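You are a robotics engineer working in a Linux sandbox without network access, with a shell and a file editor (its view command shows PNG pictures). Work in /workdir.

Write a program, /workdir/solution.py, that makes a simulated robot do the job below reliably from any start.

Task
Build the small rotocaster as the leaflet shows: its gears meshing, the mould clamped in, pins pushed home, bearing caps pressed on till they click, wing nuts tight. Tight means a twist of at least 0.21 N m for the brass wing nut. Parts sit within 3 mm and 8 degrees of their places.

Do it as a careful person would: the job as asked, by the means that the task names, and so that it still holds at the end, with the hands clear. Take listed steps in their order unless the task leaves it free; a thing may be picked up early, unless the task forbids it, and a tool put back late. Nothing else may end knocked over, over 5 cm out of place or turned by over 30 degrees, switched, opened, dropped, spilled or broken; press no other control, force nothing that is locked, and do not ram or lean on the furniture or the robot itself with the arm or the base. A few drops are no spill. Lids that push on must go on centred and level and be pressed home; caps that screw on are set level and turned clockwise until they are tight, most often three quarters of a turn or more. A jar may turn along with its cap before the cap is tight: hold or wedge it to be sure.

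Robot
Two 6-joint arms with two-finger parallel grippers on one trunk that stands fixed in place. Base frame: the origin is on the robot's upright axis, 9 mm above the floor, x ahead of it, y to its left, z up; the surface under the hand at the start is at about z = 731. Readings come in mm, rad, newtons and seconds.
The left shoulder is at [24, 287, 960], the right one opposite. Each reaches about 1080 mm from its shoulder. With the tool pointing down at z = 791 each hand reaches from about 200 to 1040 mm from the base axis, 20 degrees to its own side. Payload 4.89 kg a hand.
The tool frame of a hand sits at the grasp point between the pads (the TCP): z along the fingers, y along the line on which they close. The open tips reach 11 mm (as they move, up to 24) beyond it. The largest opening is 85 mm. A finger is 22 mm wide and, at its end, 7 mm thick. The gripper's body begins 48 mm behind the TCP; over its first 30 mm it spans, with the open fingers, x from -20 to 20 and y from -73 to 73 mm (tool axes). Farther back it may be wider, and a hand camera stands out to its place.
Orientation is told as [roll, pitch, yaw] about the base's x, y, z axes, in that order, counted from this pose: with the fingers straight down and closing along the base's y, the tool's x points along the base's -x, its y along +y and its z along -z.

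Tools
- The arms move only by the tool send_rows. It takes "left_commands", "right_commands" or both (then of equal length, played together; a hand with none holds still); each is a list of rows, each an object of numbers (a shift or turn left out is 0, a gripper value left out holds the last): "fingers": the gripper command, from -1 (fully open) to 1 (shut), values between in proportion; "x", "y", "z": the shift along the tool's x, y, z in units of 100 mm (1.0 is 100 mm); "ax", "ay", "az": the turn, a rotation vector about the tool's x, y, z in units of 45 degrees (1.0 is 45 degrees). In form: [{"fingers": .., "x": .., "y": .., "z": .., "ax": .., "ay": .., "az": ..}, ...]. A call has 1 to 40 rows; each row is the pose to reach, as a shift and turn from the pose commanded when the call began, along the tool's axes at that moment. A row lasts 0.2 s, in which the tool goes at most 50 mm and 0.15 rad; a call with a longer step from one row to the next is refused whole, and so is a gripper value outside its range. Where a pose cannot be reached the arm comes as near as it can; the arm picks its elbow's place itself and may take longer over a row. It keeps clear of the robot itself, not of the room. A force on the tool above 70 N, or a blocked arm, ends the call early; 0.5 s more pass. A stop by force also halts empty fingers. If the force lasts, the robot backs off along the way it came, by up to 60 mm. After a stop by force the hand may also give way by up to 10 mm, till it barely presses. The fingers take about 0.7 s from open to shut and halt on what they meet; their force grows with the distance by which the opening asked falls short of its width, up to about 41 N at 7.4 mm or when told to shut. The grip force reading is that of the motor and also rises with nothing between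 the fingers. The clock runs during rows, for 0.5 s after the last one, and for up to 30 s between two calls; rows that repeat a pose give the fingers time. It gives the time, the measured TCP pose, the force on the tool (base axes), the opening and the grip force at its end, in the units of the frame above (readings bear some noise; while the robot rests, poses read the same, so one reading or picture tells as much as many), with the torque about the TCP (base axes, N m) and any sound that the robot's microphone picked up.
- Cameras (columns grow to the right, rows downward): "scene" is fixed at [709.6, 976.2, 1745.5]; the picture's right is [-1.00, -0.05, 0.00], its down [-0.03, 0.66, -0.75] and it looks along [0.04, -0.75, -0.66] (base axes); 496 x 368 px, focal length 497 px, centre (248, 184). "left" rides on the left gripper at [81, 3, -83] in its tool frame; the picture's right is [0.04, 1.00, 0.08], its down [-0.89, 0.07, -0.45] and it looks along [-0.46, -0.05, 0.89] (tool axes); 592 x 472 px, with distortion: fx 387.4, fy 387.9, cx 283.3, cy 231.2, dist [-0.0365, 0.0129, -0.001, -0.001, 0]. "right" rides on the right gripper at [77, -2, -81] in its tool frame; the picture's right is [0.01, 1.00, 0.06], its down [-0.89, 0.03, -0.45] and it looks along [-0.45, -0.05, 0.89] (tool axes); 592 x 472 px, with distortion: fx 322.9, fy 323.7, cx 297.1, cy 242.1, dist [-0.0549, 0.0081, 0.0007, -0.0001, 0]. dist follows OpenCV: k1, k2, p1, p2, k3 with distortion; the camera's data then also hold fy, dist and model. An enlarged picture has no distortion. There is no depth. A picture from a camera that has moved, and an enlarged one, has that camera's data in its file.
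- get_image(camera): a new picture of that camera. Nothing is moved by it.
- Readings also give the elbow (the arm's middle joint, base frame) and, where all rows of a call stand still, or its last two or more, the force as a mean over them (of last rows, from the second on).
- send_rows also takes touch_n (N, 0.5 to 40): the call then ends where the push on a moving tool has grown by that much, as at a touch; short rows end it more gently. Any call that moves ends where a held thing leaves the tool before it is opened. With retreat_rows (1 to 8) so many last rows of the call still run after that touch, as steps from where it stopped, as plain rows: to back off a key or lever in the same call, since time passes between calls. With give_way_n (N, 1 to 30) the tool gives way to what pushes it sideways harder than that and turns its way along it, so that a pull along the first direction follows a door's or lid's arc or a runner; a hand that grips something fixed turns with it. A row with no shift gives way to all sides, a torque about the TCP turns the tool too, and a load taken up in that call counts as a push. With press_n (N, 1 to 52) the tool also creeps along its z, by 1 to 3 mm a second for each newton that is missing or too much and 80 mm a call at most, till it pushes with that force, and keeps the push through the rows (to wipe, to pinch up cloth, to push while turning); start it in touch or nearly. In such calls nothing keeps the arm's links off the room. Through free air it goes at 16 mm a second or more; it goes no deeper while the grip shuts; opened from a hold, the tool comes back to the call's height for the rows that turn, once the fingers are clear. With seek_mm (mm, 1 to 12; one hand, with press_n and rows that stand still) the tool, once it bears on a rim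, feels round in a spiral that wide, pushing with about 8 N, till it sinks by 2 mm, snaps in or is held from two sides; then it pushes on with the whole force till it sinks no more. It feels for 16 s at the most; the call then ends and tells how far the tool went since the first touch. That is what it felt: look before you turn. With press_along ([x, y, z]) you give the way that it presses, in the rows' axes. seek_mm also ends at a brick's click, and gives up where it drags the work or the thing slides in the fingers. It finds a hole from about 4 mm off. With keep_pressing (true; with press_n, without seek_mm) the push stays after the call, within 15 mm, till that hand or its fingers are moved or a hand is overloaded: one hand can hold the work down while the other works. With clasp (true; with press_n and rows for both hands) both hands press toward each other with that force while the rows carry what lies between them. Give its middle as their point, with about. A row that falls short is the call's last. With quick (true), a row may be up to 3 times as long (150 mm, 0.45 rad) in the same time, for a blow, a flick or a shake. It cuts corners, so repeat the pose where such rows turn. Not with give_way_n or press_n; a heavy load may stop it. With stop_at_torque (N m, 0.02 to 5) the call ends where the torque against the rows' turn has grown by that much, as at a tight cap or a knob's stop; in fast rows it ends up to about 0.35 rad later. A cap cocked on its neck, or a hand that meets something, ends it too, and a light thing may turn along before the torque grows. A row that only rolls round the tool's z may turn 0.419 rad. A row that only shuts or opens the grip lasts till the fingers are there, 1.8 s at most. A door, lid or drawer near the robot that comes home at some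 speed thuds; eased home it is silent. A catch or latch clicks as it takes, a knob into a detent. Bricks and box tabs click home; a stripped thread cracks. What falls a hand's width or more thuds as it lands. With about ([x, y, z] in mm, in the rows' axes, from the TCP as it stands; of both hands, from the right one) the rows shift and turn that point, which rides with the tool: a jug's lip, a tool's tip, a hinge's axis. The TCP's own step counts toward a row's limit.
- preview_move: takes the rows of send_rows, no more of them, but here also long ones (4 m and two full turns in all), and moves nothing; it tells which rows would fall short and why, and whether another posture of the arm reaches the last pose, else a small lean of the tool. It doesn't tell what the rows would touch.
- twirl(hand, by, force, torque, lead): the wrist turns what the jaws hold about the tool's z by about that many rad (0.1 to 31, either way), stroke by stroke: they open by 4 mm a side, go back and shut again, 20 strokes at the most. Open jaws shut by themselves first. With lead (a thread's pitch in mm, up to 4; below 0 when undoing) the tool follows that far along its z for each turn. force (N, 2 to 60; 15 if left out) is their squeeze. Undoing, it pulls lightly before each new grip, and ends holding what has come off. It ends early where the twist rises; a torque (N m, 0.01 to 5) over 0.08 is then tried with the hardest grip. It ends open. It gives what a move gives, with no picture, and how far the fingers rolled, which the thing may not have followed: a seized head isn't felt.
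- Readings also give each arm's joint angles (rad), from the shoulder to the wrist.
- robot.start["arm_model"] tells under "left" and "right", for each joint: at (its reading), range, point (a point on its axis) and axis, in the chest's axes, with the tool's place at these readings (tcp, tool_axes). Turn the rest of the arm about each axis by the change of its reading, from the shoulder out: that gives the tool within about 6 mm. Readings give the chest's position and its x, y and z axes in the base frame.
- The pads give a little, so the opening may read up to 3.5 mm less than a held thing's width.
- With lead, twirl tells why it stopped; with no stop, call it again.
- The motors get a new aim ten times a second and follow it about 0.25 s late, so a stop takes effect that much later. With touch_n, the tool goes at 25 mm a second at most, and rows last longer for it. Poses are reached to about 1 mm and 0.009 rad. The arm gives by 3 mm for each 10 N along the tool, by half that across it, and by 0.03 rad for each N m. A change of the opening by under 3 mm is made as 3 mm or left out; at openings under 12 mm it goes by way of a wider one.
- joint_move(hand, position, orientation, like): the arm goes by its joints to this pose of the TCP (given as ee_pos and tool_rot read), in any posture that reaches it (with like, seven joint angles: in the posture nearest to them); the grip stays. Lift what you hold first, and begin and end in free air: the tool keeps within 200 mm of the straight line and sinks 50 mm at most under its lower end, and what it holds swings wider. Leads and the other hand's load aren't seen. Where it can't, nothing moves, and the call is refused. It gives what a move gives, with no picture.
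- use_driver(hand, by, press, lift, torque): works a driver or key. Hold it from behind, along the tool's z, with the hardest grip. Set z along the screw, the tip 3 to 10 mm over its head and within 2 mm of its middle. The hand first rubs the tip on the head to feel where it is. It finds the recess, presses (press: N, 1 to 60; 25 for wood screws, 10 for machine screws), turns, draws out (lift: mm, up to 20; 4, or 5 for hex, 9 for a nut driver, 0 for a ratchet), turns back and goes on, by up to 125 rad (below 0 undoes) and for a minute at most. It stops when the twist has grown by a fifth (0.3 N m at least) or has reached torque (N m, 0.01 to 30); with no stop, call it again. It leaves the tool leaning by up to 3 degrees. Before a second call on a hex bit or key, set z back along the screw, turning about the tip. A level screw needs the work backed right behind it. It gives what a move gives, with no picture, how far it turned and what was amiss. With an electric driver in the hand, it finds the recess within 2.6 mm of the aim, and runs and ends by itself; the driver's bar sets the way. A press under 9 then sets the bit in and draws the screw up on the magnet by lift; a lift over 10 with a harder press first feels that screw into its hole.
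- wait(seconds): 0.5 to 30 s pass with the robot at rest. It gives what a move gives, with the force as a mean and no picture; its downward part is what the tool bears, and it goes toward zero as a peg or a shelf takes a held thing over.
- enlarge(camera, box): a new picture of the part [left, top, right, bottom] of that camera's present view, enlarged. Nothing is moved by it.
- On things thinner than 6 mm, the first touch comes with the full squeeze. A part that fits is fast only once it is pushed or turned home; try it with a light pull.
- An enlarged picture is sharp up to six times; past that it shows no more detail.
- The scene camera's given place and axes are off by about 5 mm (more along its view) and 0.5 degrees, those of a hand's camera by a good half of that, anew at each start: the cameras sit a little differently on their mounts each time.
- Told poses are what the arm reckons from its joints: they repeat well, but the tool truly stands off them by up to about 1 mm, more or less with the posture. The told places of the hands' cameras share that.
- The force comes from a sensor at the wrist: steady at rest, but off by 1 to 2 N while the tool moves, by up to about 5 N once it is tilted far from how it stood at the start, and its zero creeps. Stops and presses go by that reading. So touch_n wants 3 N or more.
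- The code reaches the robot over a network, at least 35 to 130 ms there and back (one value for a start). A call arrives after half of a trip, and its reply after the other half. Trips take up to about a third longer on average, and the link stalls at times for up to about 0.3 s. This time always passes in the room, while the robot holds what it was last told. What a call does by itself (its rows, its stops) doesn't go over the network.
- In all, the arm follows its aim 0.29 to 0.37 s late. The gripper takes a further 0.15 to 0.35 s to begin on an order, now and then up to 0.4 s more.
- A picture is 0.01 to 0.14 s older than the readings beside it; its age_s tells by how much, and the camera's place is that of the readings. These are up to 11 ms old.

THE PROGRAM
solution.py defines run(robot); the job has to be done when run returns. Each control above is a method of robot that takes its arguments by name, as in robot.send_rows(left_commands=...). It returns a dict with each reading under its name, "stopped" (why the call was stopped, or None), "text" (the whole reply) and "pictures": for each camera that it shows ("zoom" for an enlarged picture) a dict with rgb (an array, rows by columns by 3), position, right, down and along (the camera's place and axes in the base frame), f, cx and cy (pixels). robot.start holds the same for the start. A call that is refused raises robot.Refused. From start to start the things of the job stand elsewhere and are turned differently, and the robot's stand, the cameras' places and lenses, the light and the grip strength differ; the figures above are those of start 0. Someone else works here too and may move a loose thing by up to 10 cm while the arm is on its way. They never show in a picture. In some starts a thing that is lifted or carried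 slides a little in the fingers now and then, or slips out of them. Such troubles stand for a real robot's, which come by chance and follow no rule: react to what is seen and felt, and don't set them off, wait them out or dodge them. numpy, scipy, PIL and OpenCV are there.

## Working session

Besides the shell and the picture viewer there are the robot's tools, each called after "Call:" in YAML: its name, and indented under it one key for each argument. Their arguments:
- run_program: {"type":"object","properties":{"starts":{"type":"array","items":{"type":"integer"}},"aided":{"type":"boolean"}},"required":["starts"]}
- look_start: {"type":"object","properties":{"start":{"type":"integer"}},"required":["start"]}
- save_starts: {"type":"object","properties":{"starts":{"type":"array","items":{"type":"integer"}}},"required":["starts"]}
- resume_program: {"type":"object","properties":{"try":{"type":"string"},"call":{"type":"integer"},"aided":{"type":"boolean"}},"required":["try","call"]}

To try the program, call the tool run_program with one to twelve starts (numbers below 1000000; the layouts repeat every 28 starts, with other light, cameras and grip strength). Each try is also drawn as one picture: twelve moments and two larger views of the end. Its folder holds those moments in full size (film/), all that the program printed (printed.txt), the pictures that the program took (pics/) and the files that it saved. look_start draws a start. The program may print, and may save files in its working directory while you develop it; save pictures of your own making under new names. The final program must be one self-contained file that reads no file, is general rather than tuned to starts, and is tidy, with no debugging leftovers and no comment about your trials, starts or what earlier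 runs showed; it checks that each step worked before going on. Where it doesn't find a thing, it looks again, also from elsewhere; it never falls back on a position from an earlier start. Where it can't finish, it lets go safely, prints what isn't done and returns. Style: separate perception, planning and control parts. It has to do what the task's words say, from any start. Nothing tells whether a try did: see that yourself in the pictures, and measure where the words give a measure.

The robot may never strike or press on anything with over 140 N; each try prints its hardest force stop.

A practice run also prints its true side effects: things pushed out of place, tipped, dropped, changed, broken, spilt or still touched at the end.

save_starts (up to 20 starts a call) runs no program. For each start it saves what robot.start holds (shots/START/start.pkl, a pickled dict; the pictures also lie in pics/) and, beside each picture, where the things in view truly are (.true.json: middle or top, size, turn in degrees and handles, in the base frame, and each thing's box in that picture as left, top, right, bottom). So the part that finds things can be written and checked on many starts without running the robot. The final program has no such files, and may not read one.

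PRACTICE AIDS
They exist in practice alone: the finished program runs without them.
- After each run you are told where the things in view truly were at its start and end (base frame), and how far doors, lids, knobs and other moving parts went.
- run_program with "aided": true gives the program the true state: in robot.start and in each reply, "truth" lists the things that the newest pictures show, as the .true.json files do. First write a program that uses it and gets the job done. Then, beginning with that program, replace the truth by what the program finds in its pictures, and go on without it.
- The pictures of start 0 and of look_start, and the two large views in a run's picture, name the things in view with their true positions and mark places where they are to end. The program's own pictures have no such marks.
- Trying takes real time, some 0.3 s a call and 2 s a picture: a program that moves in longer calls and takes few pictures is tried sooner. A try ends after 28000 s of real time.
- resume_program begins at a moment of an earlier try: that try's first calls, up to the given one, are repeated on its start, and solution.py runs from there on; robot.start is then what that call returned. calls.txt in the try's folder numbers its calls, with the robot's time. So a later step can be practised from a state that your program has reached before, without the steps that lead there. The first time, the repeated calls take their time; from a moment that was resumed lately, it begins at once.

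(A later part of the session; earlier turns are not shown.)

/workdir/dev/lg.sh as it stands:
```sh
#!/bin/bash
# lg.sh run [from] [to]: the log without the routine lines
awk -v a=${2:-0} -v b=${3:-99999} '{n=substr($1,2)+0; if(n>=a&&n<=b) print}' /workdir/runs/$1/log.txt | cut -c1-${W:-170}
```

Call:
run_program:
  starts: [132,134,135,136,137,138,139,140,141,142,143,144]

```text
start 132: the program ran to its end; ended at 2070 s after 1201 calls; force stops 0; side effects: none; picture: runs/040_start132/film.png
truly, at the start (base frame, mm): caster base middle [942.0, -77.0, 765.0], turned 84.0 degrees; caster upright middle [768.0, -593.0, 803.0], turned -143.0 degrees; locking pin middle [681.0, 86.0, 747.0], turned -116.0 degrees; loading rest middle [901.0, -477.0, 794.0], turned -2.0 degrees; caster upright middle [783.0, -290.0, 803.0], turned -15.0 degrees; locking pin middle [681.0, -43.0, 747.0], turned -48.0 degrees; loading rest middle [957.0, -433.0, 794.0], turned 6.0 degrees; outer frame middle [839.0, 233.0, 755.0], turned 3.0 degrees; inner frame middle [772.0, -441.0, 775.0], turned 106.0 degrees; trial mould middle [1042.0, -391.0, 761.0], turned -30.0 degrees; clamp bar middle [694.0, -159.0, 743.0], turned 3.0 degrees; caster crank middle [810.0, 411.0, 749.0], turned 60.0 degrees; long bearing cap middle [662.0, 462.0, 746.0], turned -25.0 degrees; long bearing cap middle [740.0, -77.0, 746.0], turned -11.0 degrees; short bearing cap middle [643.0, -130.0, 746.0], turned 97.0 degrees; short bearing cap middle [739.0, 360.0, 746.0], turned -3.0 degrees
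truly, at the end (base frame, mm): caster base middle [769.0, -72.0, 765.0], turned 98.0 degrees; caster upright middle [748.0, 79.0, 824.0], turned -83.0 degrees; locking pin middle [747.0, 94.0, 779.0], turned 14.0 degrees; loading rest middle [762.0, -19.0, 803.0], turned 98.0 degrees; caster upright middle [789.0, -222.0, 824.0], turned -82.0 degrees; locking pin middle [792.0, -237.0, 779.0], turned -180.0 degrees; loading rest middle [776.0, -124.0, 803.0], turned 98.0 degrees; outer frame middle [755.0, -63.0, 878.0], turned 98.0 degrees; inner frame middle [754.0, -75.0, 898.0], turned 98.0 degrees; trial mould middle [767.0, -69.0, 891.0], turned 98.0 degrees; clamp bar middle [768.0, -74.0, 921.0], turned -83.0 degrees; caster crank middle [773.0, 123.0, 870.0], turned -172.0 degrees; long bearing cap middle [748.0, 79.0, 888.0], turned -82.0 degrees; long bearing cap middle [789.0, -222.0, 888.0], turned -82.0 degrees; short bearing cap middle [843.0, -62.0, 894.0], turned 97.0 degrees; short bearing cap middle [694.0, -82.0, 894.0], turned -82.0 degrees
The rotocaster is built.
calls 1201 t 2070 real 3385 setbacks 2

start 134: the program ran to its end; ended at 1927 s after 1214 calls; force stops 0; side effects: none; picture: runs/040_start134/film.png
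truly, at the start (base frame, mm): caster base middle [836.0, -17.0, 763.0], turned -96.0 degrees; caster upright middle [713.0, -250.0, 797.0], turned 147.0 degrees; locking pin middle [618.0, 80.0, 747.0], turned -78.0 degrees; loading rest middle [826.0, -435.0, 789.0], turned 12.0 degrees; caster upright middle [984.0, -480.0, 797.0], turned -70.0 degrees; locking pin middle [989.0, -130.0, 747.0], turned -79.0 degrees; loading rest middle [966.0, -314.0, 789.0], turned 25.0 degrees; outer frame middle [762.0, 257.0, 754.0], turned 10.0 degrees; inner frame middle [703.0, -411.0, 772.0], turned -5.0 degrees; trial mould middle [778.0, -567.0, 760.0], turned -123.0 degrees; clamp bar middle [635.0, -205.0, 744.0], turned 16.0 degrees; caster crank middle [921.0, 419.0, 748.0], turned 46.0 degrees; long bearing cap middle [739.0, 532.0, 746.0], turned 80.0 degrees; long bearing cap middle [687.0, -119.0, 746.0], turned -95.0 degrees; short bearing cap middle [672.0, -40.0, 746.0], turned -112.0 degrees; short bearing cap middle [620.0, -53.0, 746.0], turned 66.0 degrees
truly, at the end (base frame, mm): caster base middle [780.0, -51.0, 763.0], turned -105.0 degrees; caster upright middle [816.0, 81.0, 816.0], turned 74.0 degrees; locking pin middle [820.0, 94.0, 775.0], turned 154.0 degrees; loading rest middle [793.0, -5.0, 798.0], turned 75.0 degrees; caster upright middle [745.0, -182.0, 816.0], turned -105.0 degrees; locking pin middle [742.0, -195.0, 775.0], turned 157.0 degrees; loading rest middle [768.0, -96.0, 798.0], turned 75.0 degrees; outer frame middle [772.0, -39.0, 865.0], turned 75.0 degrees; inner frame middle [768.0, -48.0, 882.0], turned 75.0 degrees; trial mould middle [780.0, -47.0, 877.0], turned 74.0 degrees; clamp bar middle [778.0, -52.0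, 904.0], turned -106.0 degrees; caster crank middle [853.0, 109.0, 857.0], turned 165.0 degrees; long bearing cap middle [816.0, 81.0, 873.0], turned 75.0 degrees; long bearing cap middle [745.0, -182.0, 873.0], turned -105.0 degrees; short bearing cap middle [846.0, -69.0, 879.0], turned -105.0 degrees; short bearing cap middle [715.0, -33.0, 879.0], turned 75.0 degrees
The rotocaster is built.
calls 1214 t 1927 real 3138 setbacks 3

start 135: the program ran to its end; ended at 1977 s after 1236 calls; force stops 0; side effects: none; picture: runs/040_start135/film.png
truly, at the start (base frame, mm): caster base middle [925.0, 243.0, 767.0], turned -95.0 degrees; caster upright middle [1048.0, -20.0, 802.0], turned -46.0 degrees; locking pin middle [649.0, 256.0, 749.0], turned 108.0 degrees; loading rest middle [854.0, -149.0, 794.0], turned 9.0 degrees; caster upright middle [840.0, -285.0, 802.0], turned 123.0 degrees; locking pin middle [754.0, 414.0, 749.0], turned -134.0 degrees; loading rest middle [927.0, -128.0, 794.0], turned 13.0 degrees; outer frame middle [837.0, 561.0, 757.0], turned -1.0 degrees; inner frame middle [715.0, -18.0, 775.0], turned -6.0 degrees; trial mould middle [754.0, -150.0, 763.0], turned 30.0 degrees; clamp bar middle [696.0, 114.0, 746.0], turned 115.0 degrees; caster crank middle [973.0, 749.0, 751.0], turned -12.0 degrees; long bearing cap middle [754.0, 266.0, 748.0], turned 6.0 degrees; long bearing cap middle [632.0, 411.0, 748.0], turned -164.0 degrees; short bearing cap middle [677.0, 390.0, 748.0], turned 76.0 degrees; short bearing cap middle [724.0, 773.0, 748.0], turned 43.0 degrees
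truly, at the end (base frame, mm): caster base middle [811.0, 149.0, 767.0], turned -106.0 degrees; locking pin middle [855.0, 303.0, 779.0], turned 157.0 degrees; loading rest middle [797.0, 101.0, 803.0], turned -106.0 degrees; caster upright middle [851.0, 288.0, 822.0], turned -106.0 degrees; locking pin middle [767.0, -5.0, 779.0], turned 157.0 degrees; loading rest middle [825.0, 197.0, 803.0], turned 74.0 degrees; outer frame middle [802.0, 161.0, 874.0], turned 74.0 degrees; inner frame middle [797.0, 153.0, 893.0], turned 73.0 degrees; trial mould middle [810.0, 153.0, 886.0], turned 73.0 degrees; clamp bar middle [809.0, 148.0, 915.0], turned 72.0 degrees; caster crank middle [890.0, 317.0, 866.0], turned 164.0 degrees; long bearing cap middle [770.0, 10.0, 884.0], turned 74.0 degrees; long bearing cap middle [850.0, 288.0, 884.0], turned -106.0 degrees; short bearing cap middle [879.0, 128.0, 889.0], turned 74.0 degrees; brass wing nut middle [764.0, 162.0, 928.0], turned -136.0 degrees; brass wing nut middle [854.0, 136.0, 929.0], turned 41.0 degrees
The rotocaster is built.
calls 1236 t 1977 real 3518 setbacks 4

start 136: the program ran to its end; ended at 2019 s after 1221 calls; force stops 0; side effects: none; picture: runs/040_start136/film.png
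truly, at the start (base frame, mm): caster base middle [883.0, 171.0, 758.0], turned -88.0 degrees; caster upright middle [1002.0, -69.0, 796.0], turned 47.0 degrees; locking pin middle [641.0, 313.0, 739.0], turned -87.0 degrees; loading rest middle [843.0, -164.0, 787.0], turned -24.0 degrees; caster upright middle [793.0, -315.0, 796.0], turned -84.0 degrees; locking pin middle [688.0, 247.0, 739.0], turned -90.0 degrees; loading rest middle [927.0, -177.0, 787.0], turned -13.0 degrees; outer frame middle [825.0, 484.0, 748.0], turned 2.0 degrees; inner frame middle [709.0, -120.0, 767.0], turned 138.0 degrees; trial mould middle [674.0, -323.0, 754.0], turned 95.0 degrees; clamp bar middle [657.0, 51.0, 736.0], turned 17.0 degrees; caster crank middle [953.0, 650.0, 741.0], turned 40.0 degrees; long bearing cap middle [733.0, 283.0, 738.0], turned -179.0 degrees; long bearing cap middle [860.0, -48.0, 738.0], turned 91.0 degrees; short bearing cap middle [681.0, 650.0, 738.0], turned -130.0 degrees; short bearing cap middle [727.0, 215.0, 738.0], turned 94.0 degrees
truly, at the end (base frame, mm): caster base middle [748.0, 104.0, 758.0], turned -84.0 degrees; caster upright middle [765.0, -46.0, 816.0], turned 96.0 degrees; locking pin middle [730.0, 270.0, 771.0], turned 13.0 degrees; loading rest middle [743.0, 156.0, 796.0], turned -84.0 degrees; caster upright middle [732.0, 254.0, 816.0], turned -84.0 degrees; locking pin middle [767.0, -62.0, 771.0], turned 179.0 degrees; loading rest middle [754.0, 52.0, 796.0], turned -84.0 degrees; outer frame middle [735.0, 112.0, 870.0], turned 96.0 degrees; inner frame middle [734.0, 101.0, 890.0], turned 96.0 degrees; trial mould middle [746.0, 106.0, 883.0], turned 97.0 degrees; clamp bar middle [747.0, 102.0, 913.0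], turned -84.0 degrees; caster crank middle [758.0, 298.0, 862.0], turned -174.0 degrees; long bearing cap middle [765.0, -46.0, 880.0], turned -84.0 degrees; long bearing cap middle [732.0, 254.0, 880.0], turned 97.0 degrees; short bearing cap middle [823.0, 112.0, 886.0], turned -84.0 degrees; short bearing cap middle [674.0, 95.0, 886.0], turned 97.0 degrees
The rotocaster is built.
calls 1221 t 2019 real 3386 setbacks 2

start 137: the program ran to its end; ended at 3767 s after 1635 calls; force stops 0; side effects: rc pin1 on the floor; picture: runs/040_start137/film.png
truly, at the start (base frame, mm): caster base middle [850.0, -196.0, 757.0], turned -114.0 degrees; caster upright middle [674.0, -367.0, 790.0], turned -4.0 degrees; locking pin middle [577.0, -253.0, 740.0], turned -133.0 degrees; loading rest middle [728.0, -514.0, 782.0], turned -15.0 degrees; caster upright middle [864.0, -454.0, 790.0], turned 24.0 degrees; locking pin middle [607.0, -143.0, 740.0], turned -84.0 degrees; loading rest middle [926.0, -545.0, 782.0], turned 11.0 degrees; outer frame middle [834.0, 94.0, 747.0], turned -10.0 degrees; inner frame middle [616.0, -519.0, 765.0], turned 3.0 degrees; trial mould middle [622.0, -762.0, 753.0], turned -13.0 degrees; clamp bar middle [636.0, -296.0, 737.0], turned 6.0 degrees; caster crank middle [946.0, 194.0, 742.0], turned 57.0 degrees; long bearing cap middle [790.0, 243.0, 739.0], turned 27.0 degrees; long bearing cap middle [656.0, -46.0, 739.0], turned 150.0 degrees; short bearing cap middle [703.0, 243.0, 739.0], turned -100.0 degrees; short bearing cap middle [700.0, -115.0, 739.0], turned -179.0 degrees
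truly, at the end (base frame, mm): caster base middle [760.0, -177.0, 757.0], turned -81.0 degrees; caster upright middle [738.0, -43.0, 809.0], turned 99.0 degrees; locking pin middle [735.0, -29.0, 769.0], turned 111.0 degrees; loading rest middle [728.0, -514.0, 782.0], turned -15.0 degrees; caster upright middle [782.0, -311.0, 809.0], turned -80.0 degrees; locking pin middle [-59.0, -758.0, 0.0], turned -121.0 degrees; loading rest middle [926.0, -545.0, 782.0], turned 11.0 degrees; outer frame middle [834.0, 94.0, 747.0], turned -10.0 degrees; inner frame middle [616.0, -519.0, 765.0], turned 3.0 degrees; trial mould middle [622.0, -762.0, 753.0], turned -13.0 degrees; clamp bar middle [835.0, -425.0, 737.0], turned -150.0 degrees; caster crank middle [946.0, 194.0, 742.0], turned 57.0 degrees; long bearing cap middle [790.0, 243.0, 739.0], turned 27.0 degrees; long bearing cap middle [635.0, 49.0, 739.0], turned 150.0 degrees; short bearing cap middle [703.0, 243.0, 739.0], turned -100.0 degrees; short bearing cap middle [636.0, 150.0, 739.0], turned -90.0 degrees
Stopped: the pin wasn't found.
Not done: fit the pin, fit the rest, fit the rest, fit the outer frame, fit the long cap, fit the long cap, fit the inner frame, fit the short cap, fit the short cap, fit the mould, fit the clamp bar, fit the wing nut, fit the wing nut, tighten a wing nut, tighten a wing nut, fit the crank, check the machine.
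calls 1635 t 3767 real 3515 setbacks 11

start 138: the program ran to its end; ended at 2067 s after 1250 calls; force stops 0; side effects: none; picture: runs/040_start138/film.png
truly, at the start (base frame, mm): caster base middle [871.0, -93.0, 765.0], turned -88.0 degrees; caster upright middle [754.0, -563.0, 803.0], turned 125.0 degrees; locking pin middle [630.0, 71.0, 747.0], turned -85.0 degrees; loading rest middle [801.0, -391.0, 794.0], turned 12.0 degrees; caster upright middle [1050.0, -510.0, 803.0], turned -117.0 degrees; locking pin middle [710.0, -9.0, 747.0], turned -36.0 degrees; loading rest middle [883.0, -512.0, 794.0], turned 3.0 degrees; outer frame middle [803.0, 229.0, 755.0], turned -5.0 degrees; inner frame middle [688.0, -378.0, 775.0], turned 7.0 degrees; trial mould middle [656.0, -587.0, 761.0], turned -155.0 degrees; clamp bar middle [671.0, -206.0, 743.0], turned -37.0 degrees; caster crank middle [763.0, 369.0, 749.0], turned 0.0 degrees; long bearing cap middle [914.0, -363.0, 746.0], turned -124.0 degrees; long bearing cap middle [626.0, -60.0, 746.0], turned 12.0 degrees; short bearing cap middle [709.0, -75.0, 746.0], turned 137.0 degrees; short bearing cap middle [694.0, 102.0, 746.0], turned 92.0 degrees
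truly, at the end (base frame, mm): caster base middle [732.0, -177.0, 765.0], turned -94.0 degrees; caster upright middle [742.0, -24.0, 824.0], turned -94.0 degrees; locking pin middle [722.0, -345.0, 779.0], turned -176.0 degrees; loading rest middle [735.0, -124.0, 804.0], turned 86.0 degrees; caster upright middle [723.0, -329.0, 824.0], turned -94.0 degrees; locking pin middle [743.0, -9.0, 779.0], turned -11.0 degrees; loading rest middle [729.0, -229.0, 804.0], turned 86.0 degrees; outer frame middle [720.0, -167.0, 879.0], turned 86.0 degrees; inner frame middle [717.0, -178.0, 899.0], turned 86.0 degrees; trial mould middle [731.0, -174.0, 892.0], turned 86.0 degrees; clamp bar middle [732.0, -179.0, 922.0], turned -95.0 degrees; caster crank middle [776.0, 14.0, 870.0], turned 177.0 degrees; long bearing cap middle [742.0, -24.0, 889.0], turned -94.0 degrees; long bearing cap middle [723.0, -329.0, 889.0], turned -93.0 degrees; short bearing cap middle [656.0, -173.0, 895.0], turned 86.0 degrees; short bearing cap middle [808.0, -183.0, 895.0], turned 87.0 degrees
The rotocaster is built.
calls 1250 t 2067 real 2875 setbacks 5

start 139: the program ran to its end; ended at 1807 s after 1012 calls; force stops 0; side effects: none; picture: runs/040_start139/film.png
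truly, at the start (base frame, mm): caster base middle [873.0, 93.0, 759.0], turned -80.0 degrees; caster upright middle [987.0, -146.0, 794.0], turned 70.0 degrees; locking pin middle [632.0, 325.0, 741.0], turned 159.0 degrees; loading rest middle [815.0, -284.0, 786.0], turned 6.0 degrees; caster upright middle [1045.0, -229.0, 794.0], turned -31.0 degrees; locking pin middle [675.0, 137.0, 741.0], turned -85.0 degrees; loading rest middle [895.0, -298.0, 786.0], turned -8.0 degrees; outer frame middle [844.0, 390.0, 749.0], turned 12.0 degrees; inner frame middle [696.0, -202.0, 767.0], turned 16.0 degrees; trial mould middle [729.0, -386.0, 755.0], turned 62.0 degrees; clamp bar middle [642.0, -16.0, 738.0], turned -151.0 degrees; caster crank middle [816.0, 541.0, 743.0], turned 35.0 degrees; long bearing cap middle [895.0, -176.0, 740.0], turned 91.0 degrees; long bearing cap middle [721.0, 235.0, 740.0], turned 3.0 degrees; short bearing cap middle [622.0, 236.0, 740.0], turned -82.0 degrees; short bearing cap middle [751.0, -91.0, 740.0], turned -72.0 degrees
truly, at the end (base frame, mm): caster base middle [737.0, 102.0, 759.0], turned -94.0 degrees; caster upright middle [748.0, 245.0, 814.0], turned 86.0 degrees; locking pin middle [726.0, -55.0, 771.0], turned -177.0 degrees; caster upright middle [728.0, -41.0, 814.0], turned 86.0 degrees; locking pin middle [749.0, 260.0, 771.0], turned -177.0 degrees; loading rest middle [741.0, 152.0, 794.0], turned -94.0 degrees; outer frame middle [727.0, 113.0, 865.0], turned 86.0 degrees; inner frame middle [724.0, 103.0, 883.0], turned 86.0 degrees; trial mould middle [737.0, 106.0, 877.0], turned 86.0 degrees; clamp bar middle [736.0, 101.0, 905.0], turned -94.0 degrees; caster crank middle [779.0, 282.0, 857.0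], turned 176.0 degrees; long bearing cap middle [727.0, -41.0, 874.0], turned 86.0 degrees; long bearing cap middle [748.0, 245.0, 874.0], turned 86.0 degrees; short bearing cap middle [808.0, 97.0, 880.0], turned -94.0 degrees; short bearing cap middle [667.0, 107.0, 880.0], turned -94.0 degrees; brass wing nut middle [783.0, 99.0, 919.0], turned -124.0 degrees
The rotocaster is built.
calls 1012 t 1807 real 2823 setbacks 4

start 140: the program ran to its end; ended at 2013 s after 1171 calls; force stops 0; side effects: none; picture: runs/040_start140/film.png
truly, at the start (base frame, mm): caster base middle [904.0, -141.0, 758.0], turned -102.0 degrees; caster upright middle [856.0, -664.0, 793.0], turned -59.0 degrees; locking pin middle [710.0, 40.0, 740.0], turned -112.0 degrees; loading rest middle [806.0, -427.0, 784.0], turned 5.0 degrees; caster upright middle [935.0, -368.0, 793.0], turned 138.0 degrees; locking pin middle [637.0, -156.0, 740.0], turned -70.0 degrees; loading rest middle [1027.0, -512.0, 784.0], turned -4.0 degrees; outer frame middle [867.0, 176.0, 748.0], turned 1.0 degrees; inner frame middle [700.0, -432.0, 766.0], turned -9.0 degrees; trial mould middle [648.0, -578.0, 754.0], turned 105.0 degrees; clamp bar middle [619.0, -332.0, 737.0], turned 163.0 degrees; caster crank middle [985.0, 341.0, 742.0], turned -7.0 degrees; long bearing cap middle [706.0, 318.0, 739.0], turned -10.0 degrees; long bearing cap middle [734.0, -79.0, 739.0], turned -6.0 degrees; short bearing cap middle [758.0, -15.0, 739.0], turned 102.0 degrees; short bearing cap middle [726.0, -198.0, 739.0], turned -154.0 degrees
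truly, at the end (base frame, mm): caster base middle [793.0, -108.0, 758.0], turned -87.0 degrees; caster upright middle [785.0, 34.0, 812.0], turned 93.0 degrees; locking pin middle [785.0, 48.0, 770.0], turned 174.0 degrees; loading rest middle [795.0, -156.0, 793.0], turned 93.0 degrees; caster upright middle [800.0, -248.0, 812.0], turned -87.0 degrees; locking pin middle [801.0, -263.0, 770.0], turned 11.0 degrees; loading rest middle [790.0, -58.0, 793.0], turned 93.0 degrees; outer frame middle [781.0, -99.0, 863.0], turned 93.0 degrees; inner frame middle [779.0, -109.0, 881.0], turned 93.0 degrees; trial mould middle [791.0, -105.0, 874.0], turned 92.0 degrees; clamp bar middle [791.0, -109.0, 902.0], turned 92.0 degrees; caster crank middle [813.0, 73.0, 855.0], turned -177.0 degrees; long bearing cap middle [785.0, 34.0, 872.0], turned -87.0 degrees; long bearing cap middle [800.0, -248.0, 872.0], turned -87.0 degrees; short bearing cap middle [723.0, -111.0, 877.0], turned -86.0 degrees; short bearing cap middle [863.0, -104.0, 877.0], turned -87.0 degrees
The rotocaster is built.
calls 1171 t 2013 real 2574 setbacks 5

start 141: the program ran to its end; ended at 1639 s after 893 calls; force stops 0; side effects: none; picture: runs/040_start141/film.png
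truly, at the start (base frame, mm): caster base middle [860.0, 6.0, 762.0], turned -109.0 degrees; caster upright middle [991.0, -94.0, 796.0], turned -34.0 degrees; locking pin middle [681.0, 153.0, 745.0], turned 68.0 degrees; loading rest middle [799.0, -383.0, 788.0], turned -3.0 degrees; caster upright middle [982.0, -260.0, 796.0], turned -74.0 degrees; locking pin middle [807.0, -254.0, 745.0], turned 20.0 degrees; loading rest middle [922.0, -383.0, 788.0], turned 18.0 degrees; outer frame middle [800.0, 302.0, 753.0], turned 4.0 degrees; inner frame middle [682.0, -244.0, 770.0], turned -19.0 degrees; trial mould middle [735.0, -511.0, 758.0], turned 18.0 degrees; clamp bar middle [689.0, -65.0, 742.0], turned 178.0 degrees; caster crank middle [833.0, 445.0, 747.0], turned 38.0 degrees; long bearing cap middle [723.0, 79.0, 744.0], turned -18.0 degrees; long bearing cap middle [641.0, 165.0, 744.0], turned 145.0 degrees; short bearing cap middle [997.0, 435.0, 744.0], turned 166.0 degrees; short bearing cap middle [641.0, -47.0, 744.0], turned 101.0 degrees
truly, at the end (base frame, mm): caster base middle [723.0, -74.0, 762.0], turned -95.0 degrees; caster upright middle [711.0, -210.0, 815.0], turned -95.0 degrees; locking pin middle [736.0, 75.0, 774.0], turned 168.0 degrees; loading rest middle [719.0, -122.0, 796.0], turned 85.0 degrees; caster upright middle [735.0, 62.0, 815.0], turned -95.0 degrees; locking pin middle [709.0, -224.0, 774.0], turned 2.0 degrees; loading rest middle [727.0, -27.0, 796.0], turned 85.0 degrees; outer frame middle [713.0, -65.0, 863.0], turned 85.0 degrees; inner frame middle [710.0, -73.0, 881.0], turned 85.0 degrees; trial mould middle [722.0, -71.0, 875.0], turned 85.0 degrees; clamp bar middle [722.0, -75.0, 902.0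], turned 85.0 degrees; caster crank middle [767.0, 96.0, 856.0], turned 175.0 degrees; long bearing cap middle [711.0, -210.0, 872.0], turned -95.0 degrees; long bearing cap middle [735.0, 62.0, 872.0], turned 85.0 degrees; short bearing cap middle [655.0, -69.0, 878.0], turned 85.0 degrees; short bearing cap middle [790.0, -81.0, 878.0], turned 85.0 degrees
The rotocaster is built.
calls 893 t 1639 real 2444 setbacks 3

start 142: the program ran to its end; ended at 1801 s after 1012 calls; force stops 0; side effects: none; picture: runs/040_start142/film.png
truly, at the start (base frame, mm): caster base middle [883.0, 76.0, 762.0], turned -80.0 degrees; caster upright middle [682.0, -454.0, 797.0], turned -111.0 degrees; locking pin middle [741.0, 130.0, 744.0], turned -73.0 degrees; loading rest middle [877.0, -316.0, 789.0], turned 14.0 degrees; caster upright middle [882.0, -155.0, 797.0], turned 162.0 degrees; locking pin middle [679.0, 197.0, 744.0], turned -90.0 degrees; loading rest middle [1029.0, -312.0, 789.0], turned 2.0 degrees; outer frame middle [859.0, 353.0, 752.0], turned 7.0 degrees; inner frame middle [722.0, -300.0, 770.0], turned 13.0 degrees; trial mould middle [760.0, -461.0, 758.0], turned -66.0 degrees; clamp bar middle [674.0, -99.0, 741.0], turned -5.0 degrees; caster crank middle [725.0, 483.0, 746.0], turned 69.0 degrees; long bearing cap middle [647.0, 291.0, 743.0], turned -20.0 degrees; long bearing cap middle [738.0, -43.0, 743.0], turned -120.0 degrees; short bearing cap middle [763.0, 33.0, 743.0], turned 103.0 degrees; short bearing cap middle [831.0, 512.0, 743.0], turned 162.0 degrees
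truly, at the end (base frame, mm): caster base middle [806.0, 71.0, 762.0], turned -83.0 degrees; caster upright middle [822.0, -69.0, 816.0], turned -84.0 degrees; locking pin middle [788.0, 227.0, 774.0], turned 14.0 degrees; loading rest middle [812.0, 23.0, 797.0], turned 97.0 degrees; caster upright middle [790.0, 212.0, 816.0], turned 96.0 degrees; locking pin middle [824.0, -84.0, 774.0], turned 14.0 degrees; loading rest middle [800.0, 120.0, 797.0], turned -83.0 degrees; outer frame middle [794.0, 80.0, 867.0], turned 96.0 degrees; inner frame middle [792.0, 71.0, 885.0], turned 96.0 degrees; trial mould middle [804.0, 76.0, 879.0], turned 96.0 degrees; clamp bar middle [806.0, 73.0, 907.0], turned 95.0 degrees; caster crank middle [815.0, 254.0, 859.0], turned -174.0 degrees; long bearing cap middle [790.0, 212.0, 876.0], turned -83.0 degrees; long bearing cap middle [822.0, -69.0, 876.0], turned -84.0 degrees; short bearing cap middle [736.0, 64.0, 882.0], turned 96.0 degrees; short bearing cap middle [876.0, 80.0, 882.0], turned 97.0 degrees
The rotocaster is built.
calls 1012 t 1801 real 2637 setbacks 2

start 143: the program ran to its end; ended at 2027 s after 1225 calls; force stops 0; side effects: none; picture: runs/040_start143/film.png
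truly, at the start (base frame, mm): caster base middle [893.0, -45.0, 775.0], turned -97.0 degrees; caster upright middle [843.0, -525.0, 810.0], turned -171.0 degrees; locking pin middle [673.0, 85.0, 758.0], turned -105.0 degrees; loading rest middle [893.0, -437.0, 802.0], turned 0.0 degrees; caster upright middle [1062.0, -408.0, 810.0], turned 126.0 degrees; locking pin middle [683.0, 2.0, 758.0], turned -104.0 degrees; loading rest middle [945.0, -319.0, 802.0], turned -3.0 degrees; outer frame middle [871.0, 263.0, 766.0], turned -5.0 degrees; inner frame middle [782.0, -334.0, 784.0], turned -11.0 degrees; trial mould middle [735.0, -480.0, 772.0], turned -179.0 degrees; clamp bar middle [691.0, -168.0, 755.0], turned -1.0 degrees; caster crank middle [935.0, 398.0, 760.0], turned 66.0 degrees; long bearing cap middle [739.0, -15.0, 757.0], turned 88.0 degrees; long bearing cap middle [723.0, -72.0, 757.0], turned -70.0 degrees; short bearing cap middle [951.0, 487.0, 757.0], turned -138.0 degrees; short bearing cap middle [758.0, 58.0, 757.0], turned -150.0 degrees
truly, at the end (base frame, mm): caster base middle [758.0, -99.0, 775.0], turned -91.0 degrees; caster upright middle [760.0, 41.0, 829.0], turned -91.0 degrees; locking pin middle [760.0, 55.0, 787.0], turned 7.0 degrees; loading rest middle [759.0, -50.0, 810.0], turned 89.0 degrees; caster upright middle [757.0, -238.0, 829.0], turned 89.0 degrees; locking pin middle [757.0, -252.0, 787.0], turned 7.0 degrees; loading rest middle [757.0, -147.0, 810.0], turned 89.0 degrees; outer frame middle [747.0, -89.0, 879.0], turned 89.0 degrees; inner frame middle [744.0, -98.0, 897.0], turned 89.0 degrees; trial mould middle [757.0, -94.0, 890.0], turned 89.0 degrees; clamp bar middle [758.0, -99.0, 918.0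], turned 89.0 degrees; caster crank middle [789.0, 79.0, 871.0], turned 179.0 degrees; long bearing cap middle [757.0, -238.0, 888.0], turned -91.0 degrees; long bearing cap middle [759.0, 41.0, 888.0], turned 89.0 degrees; short bearing cap middle [827.0, -99.0, 894.0], turned -91.0 degrees; short bearing cap middle [689.0, -97.0, 894.0], turned -91.0 degrees
The rotocaster is built.
calls 1225 t 2027 real 3270 setbacks 3

start 144: the program ran to its end; ended at 2008 s after 1189 calls; force stops 0; side effects: none; picture: runs/040_start144/film.png
truly, at the start (base frame, mm): caster base middle [881.0, -182.0, 765.0], turned -106.0 degrees; caster upright middle [676.0, -394.0, 800.0], turned 70.0 degrees; locking pin middle [643.0, 13.0, 747.0], turned -101.0 degrees; loading rest middle [775.0, -518.0, 791.0], turned 12.0 degrees; caster upright middle [639.0, -475.0, 800.0], turned 170.0 degrees; locking pin middle [696.0, -14.0, 747.0], turned 70.0 degrees; loading rest middle [901.0, -541.0, 791.0], turned 4.0 degrees; outer frame middle [831.0, 154.0, 755.0], turned -4.0 degrees; inner frame middle [645.0, -652.0, 773.0], turned 175.0 degrees; trial mould middle [1085.0, -447.0, 761.0], turned 32.0 degrees; clamp bar middle [635.0, -305.0, 744.0], turned -21.0 degrees; caster crank middle [781.0, 307.0, 749.0], turned 45.0 degrees; long bearing cap middle [699.0, -93.0, 746.0], turned 100.0 degrees; long bearing cap middle [688.0, -179.0, 746.0], turned 10.0 degrees; short bearing cap middle [654.0, 301.0, 746.0], turned 126.0 degrees; short bearing cap middle [923.0, -435.0, 746.0], turned 1.0 degrees
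truly, at the end (base frame, mm): caster base middle [782.0, -150.0, 765.0], turned -85.0 degrees; caster upright middle [794.0, -291.0, 819.0], turned 95.0 degrees; locking pin middle [770.0, 5.0, 777.0], turned 175.0 degrees; loading rest middle [779.0, -102.0, 800.0], turned 95.0 degrees; caster upright middle [770.0, -9.0, 819.0], turned -86.0 degrees; locking pin middle [796.0, -306.0, 777.0], turned 13.0 degrees; loading rest middle [787.0, -199.0, 800.0], turned 95.0 degrees; outer frame middle [770.0, -143.0, 870.0], turned 95.0 degrees; inner frame middle [769.0, -153.0, 888.0], turned 95.0 degrees; trial mould middle [781.0, -148.0, 881.0], turned 95.0 degrees; clamp bar middle [781.0, -152.0, 910.0], turned 94.0 degrees; caster crank middle [796.0, 30.0, 862.0], turned -175.0 degrees; long bearing cap middle [794.0, -292.0, 879.0], turned 95.0 degrees; long bearing cap middle [770.0, -9.0, 879.0], turned 94.0 degrees; short bearing cap middle [712.0, -158.0, 885.0], turned 96.0 degrees; short bearing cap middle [852.0, -146.0, 885.0], turned 95.0 degrees
Stopped: there is no way to get the upright to its seat.
Not done: fit the upright, check the machine.
calls 1189 t 2008 real 3368 setbacks 13
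```

```bash
cd /workdir; grep -E "SETBACK|gone|dropped|SHORT|not touching" runs/040_*/log.txt | grep -v "wing nut isn't home" | cut -c15-130 | sed 's/log.txt://' | uniq -f1; W=170 dev/lg.sh 040_start137 130 240 | grep -vE "review|machine"
```

```text
134/[110] SETBACK the fingers didn't close properly on the pin
134/[126] SETBACK the pin isn't where it was
135/[292] SETBACK the rest has slipped out of the fingers
135/[292] dropped rest [825.43 196.56  93.34]
135/[408] SETBACK the fingers didn't close properly on the long cap
135/[429] SETBACK the long cap has slipped out of the fingers
135/[429] dropped long cap [972.89 429.01 158.16]
135/[595] SETBACK the mould has slid too far in the fingers
137/[248] SETBACK the pin has slipped out of the fingers
137/[248] dropped pin [ 674.24 -230.29  219.55]
137/[386] SETBACK the pin wasn't found
137/[1036] gone wing nut 0.2 1.74
137/[1066] SETBACK the pin wasn't found
138/[94] SETBACK the long cap isn't where it was
138/[286] SETBACK the rest has slipped out of the fingers
138/[286] dropped rest [ 734.05 -123.91   95.01]
138/[692] SETBACK the wing nut isn't where it was
139/[42] SETBACK the fingers didn't close properly on the clamp bar
139/[236] SETBACK the pin has shifted
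140/[75] SETBACK the short cap isn't where it was
140/[256] SETBACK the pin wasn't seen in its seat
140/[762] SETBACK the wing nut has slid too far in the fingers
141/[70] SETBACK the fingers didn't close properly on the long cap
141/[388] SETBACK the long cap's seat can't be watched
143/[150] SETBACK the base has shifted
144/[1168] SETBACK there is no way to get the upright to its seat
[133] confirm wing nut 0.72
[136] grip wing nut right -1.46 11.97 11.22 9.63
[137] drawn [-0.76 -0.14  0.13] False
[143] confirm wing nut 0.41
[143] == built 0 t 260 real 534
[147] confirm upright 0.79
[150] grip upright right -0.18 0.09 0.0 0.33
[151] drawn [0.16 0.78 1.61] False
[155] measure! 95 u88 b96
[155] line up [11.35 -0.97 16.25] [-0.06 -0.13 -2.56]
[158] measure 95 u90 b95
[158] line up [0.31 0.5  0.52] [ 0.23  0.13 -0.1 ]
[165] measure 95 u88 b95
[165] line up [ 0.36  0.33 -0.17] [-0.18 -0.2  -0.01]
[168] measure 95 u89 b95
[168] line up [ 0.35  0.19 -0.33] [ 0.21  0.18 -0.03]
[169] in [ 0.07 -0.41  0.41]
[174] measure 94 u89 b91
[174] seated upright [-0.32  0.04  0.1 ] [ 0.15  0.05 -0.12]
[174] == built 1 t 306 real 586
[178] confirm upright 0.6
[181] grip upright right -0.18 0.1 0.0 0.49
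[182] drawn [ 0.5  -0.15  2.88] False
[186] measure 92 u83 b94
[186] line up [ 1.12  1.16 15.27] [ 0.22  0.02 -0.46]
[197] measure 92 u83 b93
[197] line up [-0.97  0.25 -0.12] [0.24 0.13 0.02]
[201] measure 91 u84 b93
[201] line up [-0.18  0.15  0.47] [-0.15 -0.22  0.03]
[202] in [0.24 0.15 0.55]
[207] measure 87 u84 b91
[207] seated upright [ 0.06 -0.08  0.27] [ 0.21  0.09 -0.04]
[207] == built 2 t 355 real 627
[211] confirm pin 0.89
[214] grip pin left -0.1 1.48 1.17 9.92
[215] drawn [0.48 0.05 1.27] False
[215] no route left 18.0 7.5 [722.02  55.87 788.92]
[220] measure 77 p84 b85 u61
[220] line up [-2.6  15.37 -0.63] [-0.19  0.19 -0.53]
[226] measure 79 p81 b89 u52
[226] line up [-0.13 -0.01 -0.18] [-0.01  0.21  0.21]
[229] in [-0.33 -0.45 -0.79]
[232] pushed [  2.8 -12.7  -0.9] False
[239] measure 74 p93 b88 u58
[239] seated pin [ 0.32  0.5  -1.18] [0.99 1.65 0.36]
[239] == built 3 t 419 real 678
```

```bash
cd /workdir; W=170 dev/lg.sh 040_start137 239 275 | grep -vE "review|machine"; echo; W=170 dev/lg.sh 040_start144 1140 1172
```

```text
[239] measure 74 p93 b88 u58
[239] seated pin [ 0.32  0.5  -1.18] [0.99 1.65 0.36]
[239] == built 3 t 419 real 678
[243] confirm pin 0.85
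[246] grip pin right -0.1 1.5 1.17 9.69
[247] drawn [ 0.61 -1.29  0.42] False
[248] stopped in row 8 (right hand): the held thing left the tool; the commanded pose is now the  thud, thud
[248] SETBACK the pin has slipped out of the fingers
[248] == built 3 t 438 real 691
[248] dropped pin [ 674.24 -230.29  219.55]
[258] spot pin 0.76 0.53 [733.8  -40.75 767.11]
[264] stray pin 0.37 0.27 [733.54 -36.12  53.65] [-0.93  0.01 -0.36] False
[271] spot pin 0.58 0.51 [715.47 -37.95 753.42]

[1142] in [-0.87 11.84  0.92]
[1148] pushed [ 0.9 -8.8 -1.7] False
[1155] machine 0.49 898 [ 0.31 -0.86  0.01  0.    0.    0.  ]
[1155] measure! 77 c90 b88 u87 p68 o94 l89
[1155] seated crank [-0.45  0.67 -0.05] [ 6.32 -0.18  0.21]
[1155] == built 17 t 1969 real 3329
[1157] machine 0.86 1310 [-0.77 -0.67  0.03  0.   -0.   -0.  ]
[1166] machine 0.8 9222 [-0.12  0.44  0.11 -0.   -0.    0.  ]
[1166] review upright 0.82 0.52 2.64
[1166] review upright 0.61 0.89 5.97
[1166] review inner frame 0.68 2.15 0.33
[1166] review outer frame 0.7 2.09 0.3
[1166] review mould 0.74 1.8 0.62
[1166] review clamp bar 0.87 1.95 0.44
[1166] review crank 0.76 1.76 0.53
[1166] review long cap 0.9 2.1 0.55
[1166] review long cap 0.91 2.38 1.82
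[1166] review short cap 0.84 2.0 0.6
[1166] review short cap 0.81 2.19 0.9
[1166] review pin 0.89 0.58 2.26
[1166] review pin 0.65 0.81 3.59
[1166] review wing nut 0.72 2.09 0.5
[1166] review wing nut 0.71 2.28 0.7
[1166] == built 16 t 1992 real 3344
[1168] machine 0.8 2271 [-0.17  0.1   0.    0.    0.    0.  ]
[1168] SETBACK there is no way to get the upright to its seat
[1168] == built 16 t 1992 real 3347
[1170] machine 0.81 2269 [ 0.02 -0.11  0.01  0.   -0.    0.  ]
[1170] SETBACK there is no way to get the upright to its seat
[1170] == built 16 t 1992 real 3348
[1172] machine 0.81 2267 [ 0.04 -0.13  0.01  0.   -0.    0.  ]
[1172] SETBACK there is no way to get the upright to its seat
[1172] == built 16 t 1992 real 3351
```

```bash
cd /workdir; cat src/50_planning.py; grep -h "dropped" runs/0[234]*/log.txt | cut -d' ' -f2- | sort | awk '{print}' | cut -c9-60 | column -c 200
```

```text
# ======================================================================================================================
# Planning: ways for the arms, and places to look from
# ======================================================================================================================

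ROW_SHIFT, ROW_TURN = 45.0, 0.135
MARGIN = 18.0


def glide(model, start, goal):
    """Poses, one to a row, along which the tool's place, its pointing and the last joint all change evenly."""
    ends = np.array([np.r_[tool[:3, 3], tool[:3, 2], model.roll(tool)] for tool in (start, goal)])
    count = int(norm(goal[:3, 3] - start[:3, 3]) / ROW_SHIFT) + 1
    while True:
        poses = [model.tool(state[:3], unit(state[3:6]), state[6]) for state in np.linspace(*ends, count + 1)]
        widest = max(norm(difference(a, b)[3:]) for a, b in itertools.pairwise(poses))
        if widest < ROW_TURN or count > 150:
            return poses[1:]
        count = int(count * widest / ROW_TURN) + 1


def within_reach(model, tool):
    """The pose, drawn in toward the arm's root as far as it takes to reach it."""
    pointing, roll, inward = tool[:3, 2], model.roll(tool), unit((model.root - tool[:3, 3]) * (1, 1, 0))
    for _ in range(20):
        if model.slack(tool) < 8:
            tool = model.tool(tool[:3, 3] + 12 * inward, pointing, roll)
    return tool


def backed_off(tool, distance):
    return tool @ pose(-distance * Z)


def strain(model, tools):
    """How awkward poses are for an arm: by their lean, the stretch and the roll; endless where out of reach."""
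    lean = np.arccos(np.clip(-tools[..., 2, 2], -1, 1))
    return (lean / 0.7) ** 2 + np.maximum(0, 50 - model.slack(tools)) / 45 + (model.roll(tools) / 4.5) ** 2 + np.where(
        model.slack(tools) < 0, np.inf, 0)


class Surroundings:
    """What one arm has to keep clear of."""

    def __init__(self, world, arm):
        self.arm, self.table = arm, world.table
        self.boxes = Boxes.join([world.obstacles([arm.held]), arm.other.body().grown(20)])

    def gap(self, tool, width=None):
        """The room about the arm and its load at a pose; below zero also where the pose is out of bounds."""
        arm = self.arm
        loads = [arm.held.at(tool @ arm.hold)] if arm.held else []
        if arm.model.slack(tool) < -2 or tool[0, 3] < 330 or not all(self.table.holds(load.centre) for load in loads):
            return -np.inf
        return Boxes.join([arm.body(tool, width), *(load.boxes for load in loads)]).gap(self.boxes, MARGIN)

    def way_out(self, width):
        """Poses that lead the arm from where it stands to where it is free, with as little ado as will do."""
        start = self.arm.aim
        ways = [distance * unit(way) for distance in (0, 25, 50, 90)
                for way in (Z, -start[:3, 2], Z - X, Z + X, Z + Y, Z - Y)]
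        way = next((way for way in ways if self.gap(shifted(start, way), width) > 0), ways[0])
        return [shifted(start, share * way) for share in np.linspace(0, 1, int(norm(way) / 10) + 1)]

    def route(self, goal, width=None, roundabout=True):
        """Poses, one to a row, that lead the arm to the goal and ease it in there, or None."""
        model, (*way_out, start) = self.arm.model, self.way_out(width)
        ends = [(tool[:3, 3], self.gap(tool, width)) for tool in (start, goal)]
        if ends[1][1] < 0.5:
            return None

        def is_clear(tool):
            needed = [max(gap, 0) - 1 + 0.12 * max(0, norm(tool[:3, 3] - end) - 40) for end, gap in ends]
            return self.gap(tool, width) >= min(margin, *needed)

        for count, stops in enumerate(itertools.islice(self._detours(start, goal), 150 if roundabout else 9)):
            margin = np.interp(count, (40, 120), (MARGIN, 4))
            poses = [tool for a, b in itertools.pairwise([start, *stops, goal]) for tool in glide(model, a, b)]
            if all(map(is_clear, poses)) and all(is_clear(between(a, b, share)) for share in (1 / 3, 2 / 3)
                                                 for a, b in itertools.pairwise([start, *poses])):
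                poses = [*way_out, start, *poses]
                return poses[1:-1] + [between(poses[-2], goal, share) for share in (0.55, 0.85, 1)]
        return None

    def _detours(self, start, goal):
        """Yields lists of poses to go by: none, ever higher ones, ones to the arm's own side, then random ones."""
        model, level = self.arm.model, max(start[2, 3], goal[2, 3])

        def over(outs, rise, spread=0):
            ups = [shifted(tool, np.r_[DICE.normal(0, spread, 2), max(0, level + rise - tool[2, 3])]) for tool in outs]
            stops = [outs[0], *(within_reach(model, tool) for tool in ups), outs[1]]
            return [tool for tool in stops if min(norm(difference(tool, end)) for end in (start, goal)) > 1]

        yield []
        for rise, back in itertools.product((0, 50, 110, 180, 260), (0, 70)):
            yield over([backed_off(tool, back) for tool in (start, goal)], rise)
        for first, last, rise in itertools.product((200, 400, 0), (0, 250), (0, 90, 200)):
            yield over([shifted(start, first * model.side * Y), shifted(goal, last * model.side * Y)], rise)
        while True:
            outs = [shifted(tool, DICE.choice([0, 30, 100]) * DICE.normal((-0.5, model.side, 1), 1))
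                    for tool in (start, goal)]
            yield over(outs, DICE.uniform(30, 250), DICE.choice([15, 80]))


def parking_pose(arm, floor):
    return tool_down((470, 560 * arm.model.side, floor + 330))


def edge_information(part, eye, focus, spread, screens):
    """What the part's edges near a point tell an eye about its shift and turn there, as a 6 x 6 matrix."""
    points, tangents, outward = part.shape.outline(apply(inverse(part.pose), eye))
    points, tangents = apply(part.pose, points + outward), tangents @ part.pose[:3, :3].T
    seen = np.nonzero(norm(points - focus) < norm(points - focus).min() + spread)[0]
    step = len(seen) // 100 + 1
    seen = seen[::step]
    for screen in screens:
        seen = seen[~screen.blocks(eye, points[seen])]
    normals = unit(cross(points[seen] - eye, tangents[seen]))
    slopes = np.c_[normals, cross(points[seen] - focus, normals) / min(part.shape.radius, 60)]
    return step * slopes.T @ slopes


def measuring_worth(world, arm, parts, focus):
    """A measure of how much an eye adds to the arm's own view of the parts about a point."""
    screens, spread = [arm.body(), *world.parts], np.clip(parts[0].shape.radius, 65, 120)
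    known = [edge_information(part, arm.eye, focus, spread, screens) / 4 + np.eye(6) for part in parts]
    return lambda eye: np.log(norm(cross(unit(eye - focus), unit(arm.eye - focus))) + 0.01) - sum(
        np.log(np.trace(np.linalg.inv(edge_information(part, eye, focus, spread, screens) + information)))
        for part, information in zip(parts, known))


def searching_worth(world, focus, spread, eyes):
    """A measure of how much an eye adds to the earlier ones' views of the surroundings of a point."""
    spots = focus + spread * np.array([(x, y, 0) for x in np.linspace(-1, 1, 7) for y in np.linspace(-1, 1, 7)])

    def shown(eye):
        return ~np.any([part.blocks(eye, spots) for part in world.parts], 0)

    weights = 1 / (1 + np.sum([shown(eye) for eye in eyes], 0))
    return lambda eye: np.log(np.sum(weights * shown(eye)) * unit(eye - focus)[2] ** 0.5 + 0.1) + 1.5 * np.log(
        min([norm(cross(unit(eye - focus), unit(other - focus))) for other in eyes] + [0.7]) + 0.01)


def viewing_poses(world, arm, focus, distance, worth):
    """Yields poses from which the arm's camera faces a point, those first that are worth most and soon reached."""
    bearings = [(a * DEG, e * DEG) for a in range(0, 360, 20) for e in (15, 30, 48, 70)]
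    outward = np.array([(np.cos(a) * np.cos(e), np.sin(a) * np.cos(e), np.sin(e)) for a, e in bearings])
    spins = np.array([turn(k * np.pi / 6 * Z) @ turn(0.25 * Y) for k in range(12)])
    tools = np.tile(np.eye(4), (len(outward), 2, len(spins), 1, 1))
    tools[..., :3, :3] = frame_along(-outward)[:, None, None] @ spins
    distances = np.array([distance, distance + 110])[:, None]
    tools[..., :3, 3] = focus + distances[..., None] * outward[:, None, None] - tools[..., :3, :3] @ arm.mount[:3, 3]
    turning = norm(tools[..., :3, 2] - arm.aim[:3, 2]) + np.abs(arm.model.roll(tools) - arm.model.roll(arm.aim))
    effort = (np.maximum(norm(tools[..., :3, 3] - arm.aim[:3, 3]) / ROW_SHIFT, turning / ROW_TURN) / 60
              + (distances - distance) / 400 + arm.dislike(tools) / 3)
    effort[arm.model.slack(tools) < 10] = np.inf
    for k in np.nonzero(np.isfinite(effort).any((1, 2)))[0]:
        effort[k] -= worth(focus + distance * outward[k])
    surroundings = Surroundings(world, arm)
    for k in np.argsort(effort, axis=None)[:np.isfinite(effort).sum()]:
        if surroundings.gap(tools.reshape(-1, 4, 4)[k]) >= MARGIN:
            yield tools.reshape(-1, 4, 4)[k]bash: column: command not found
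```

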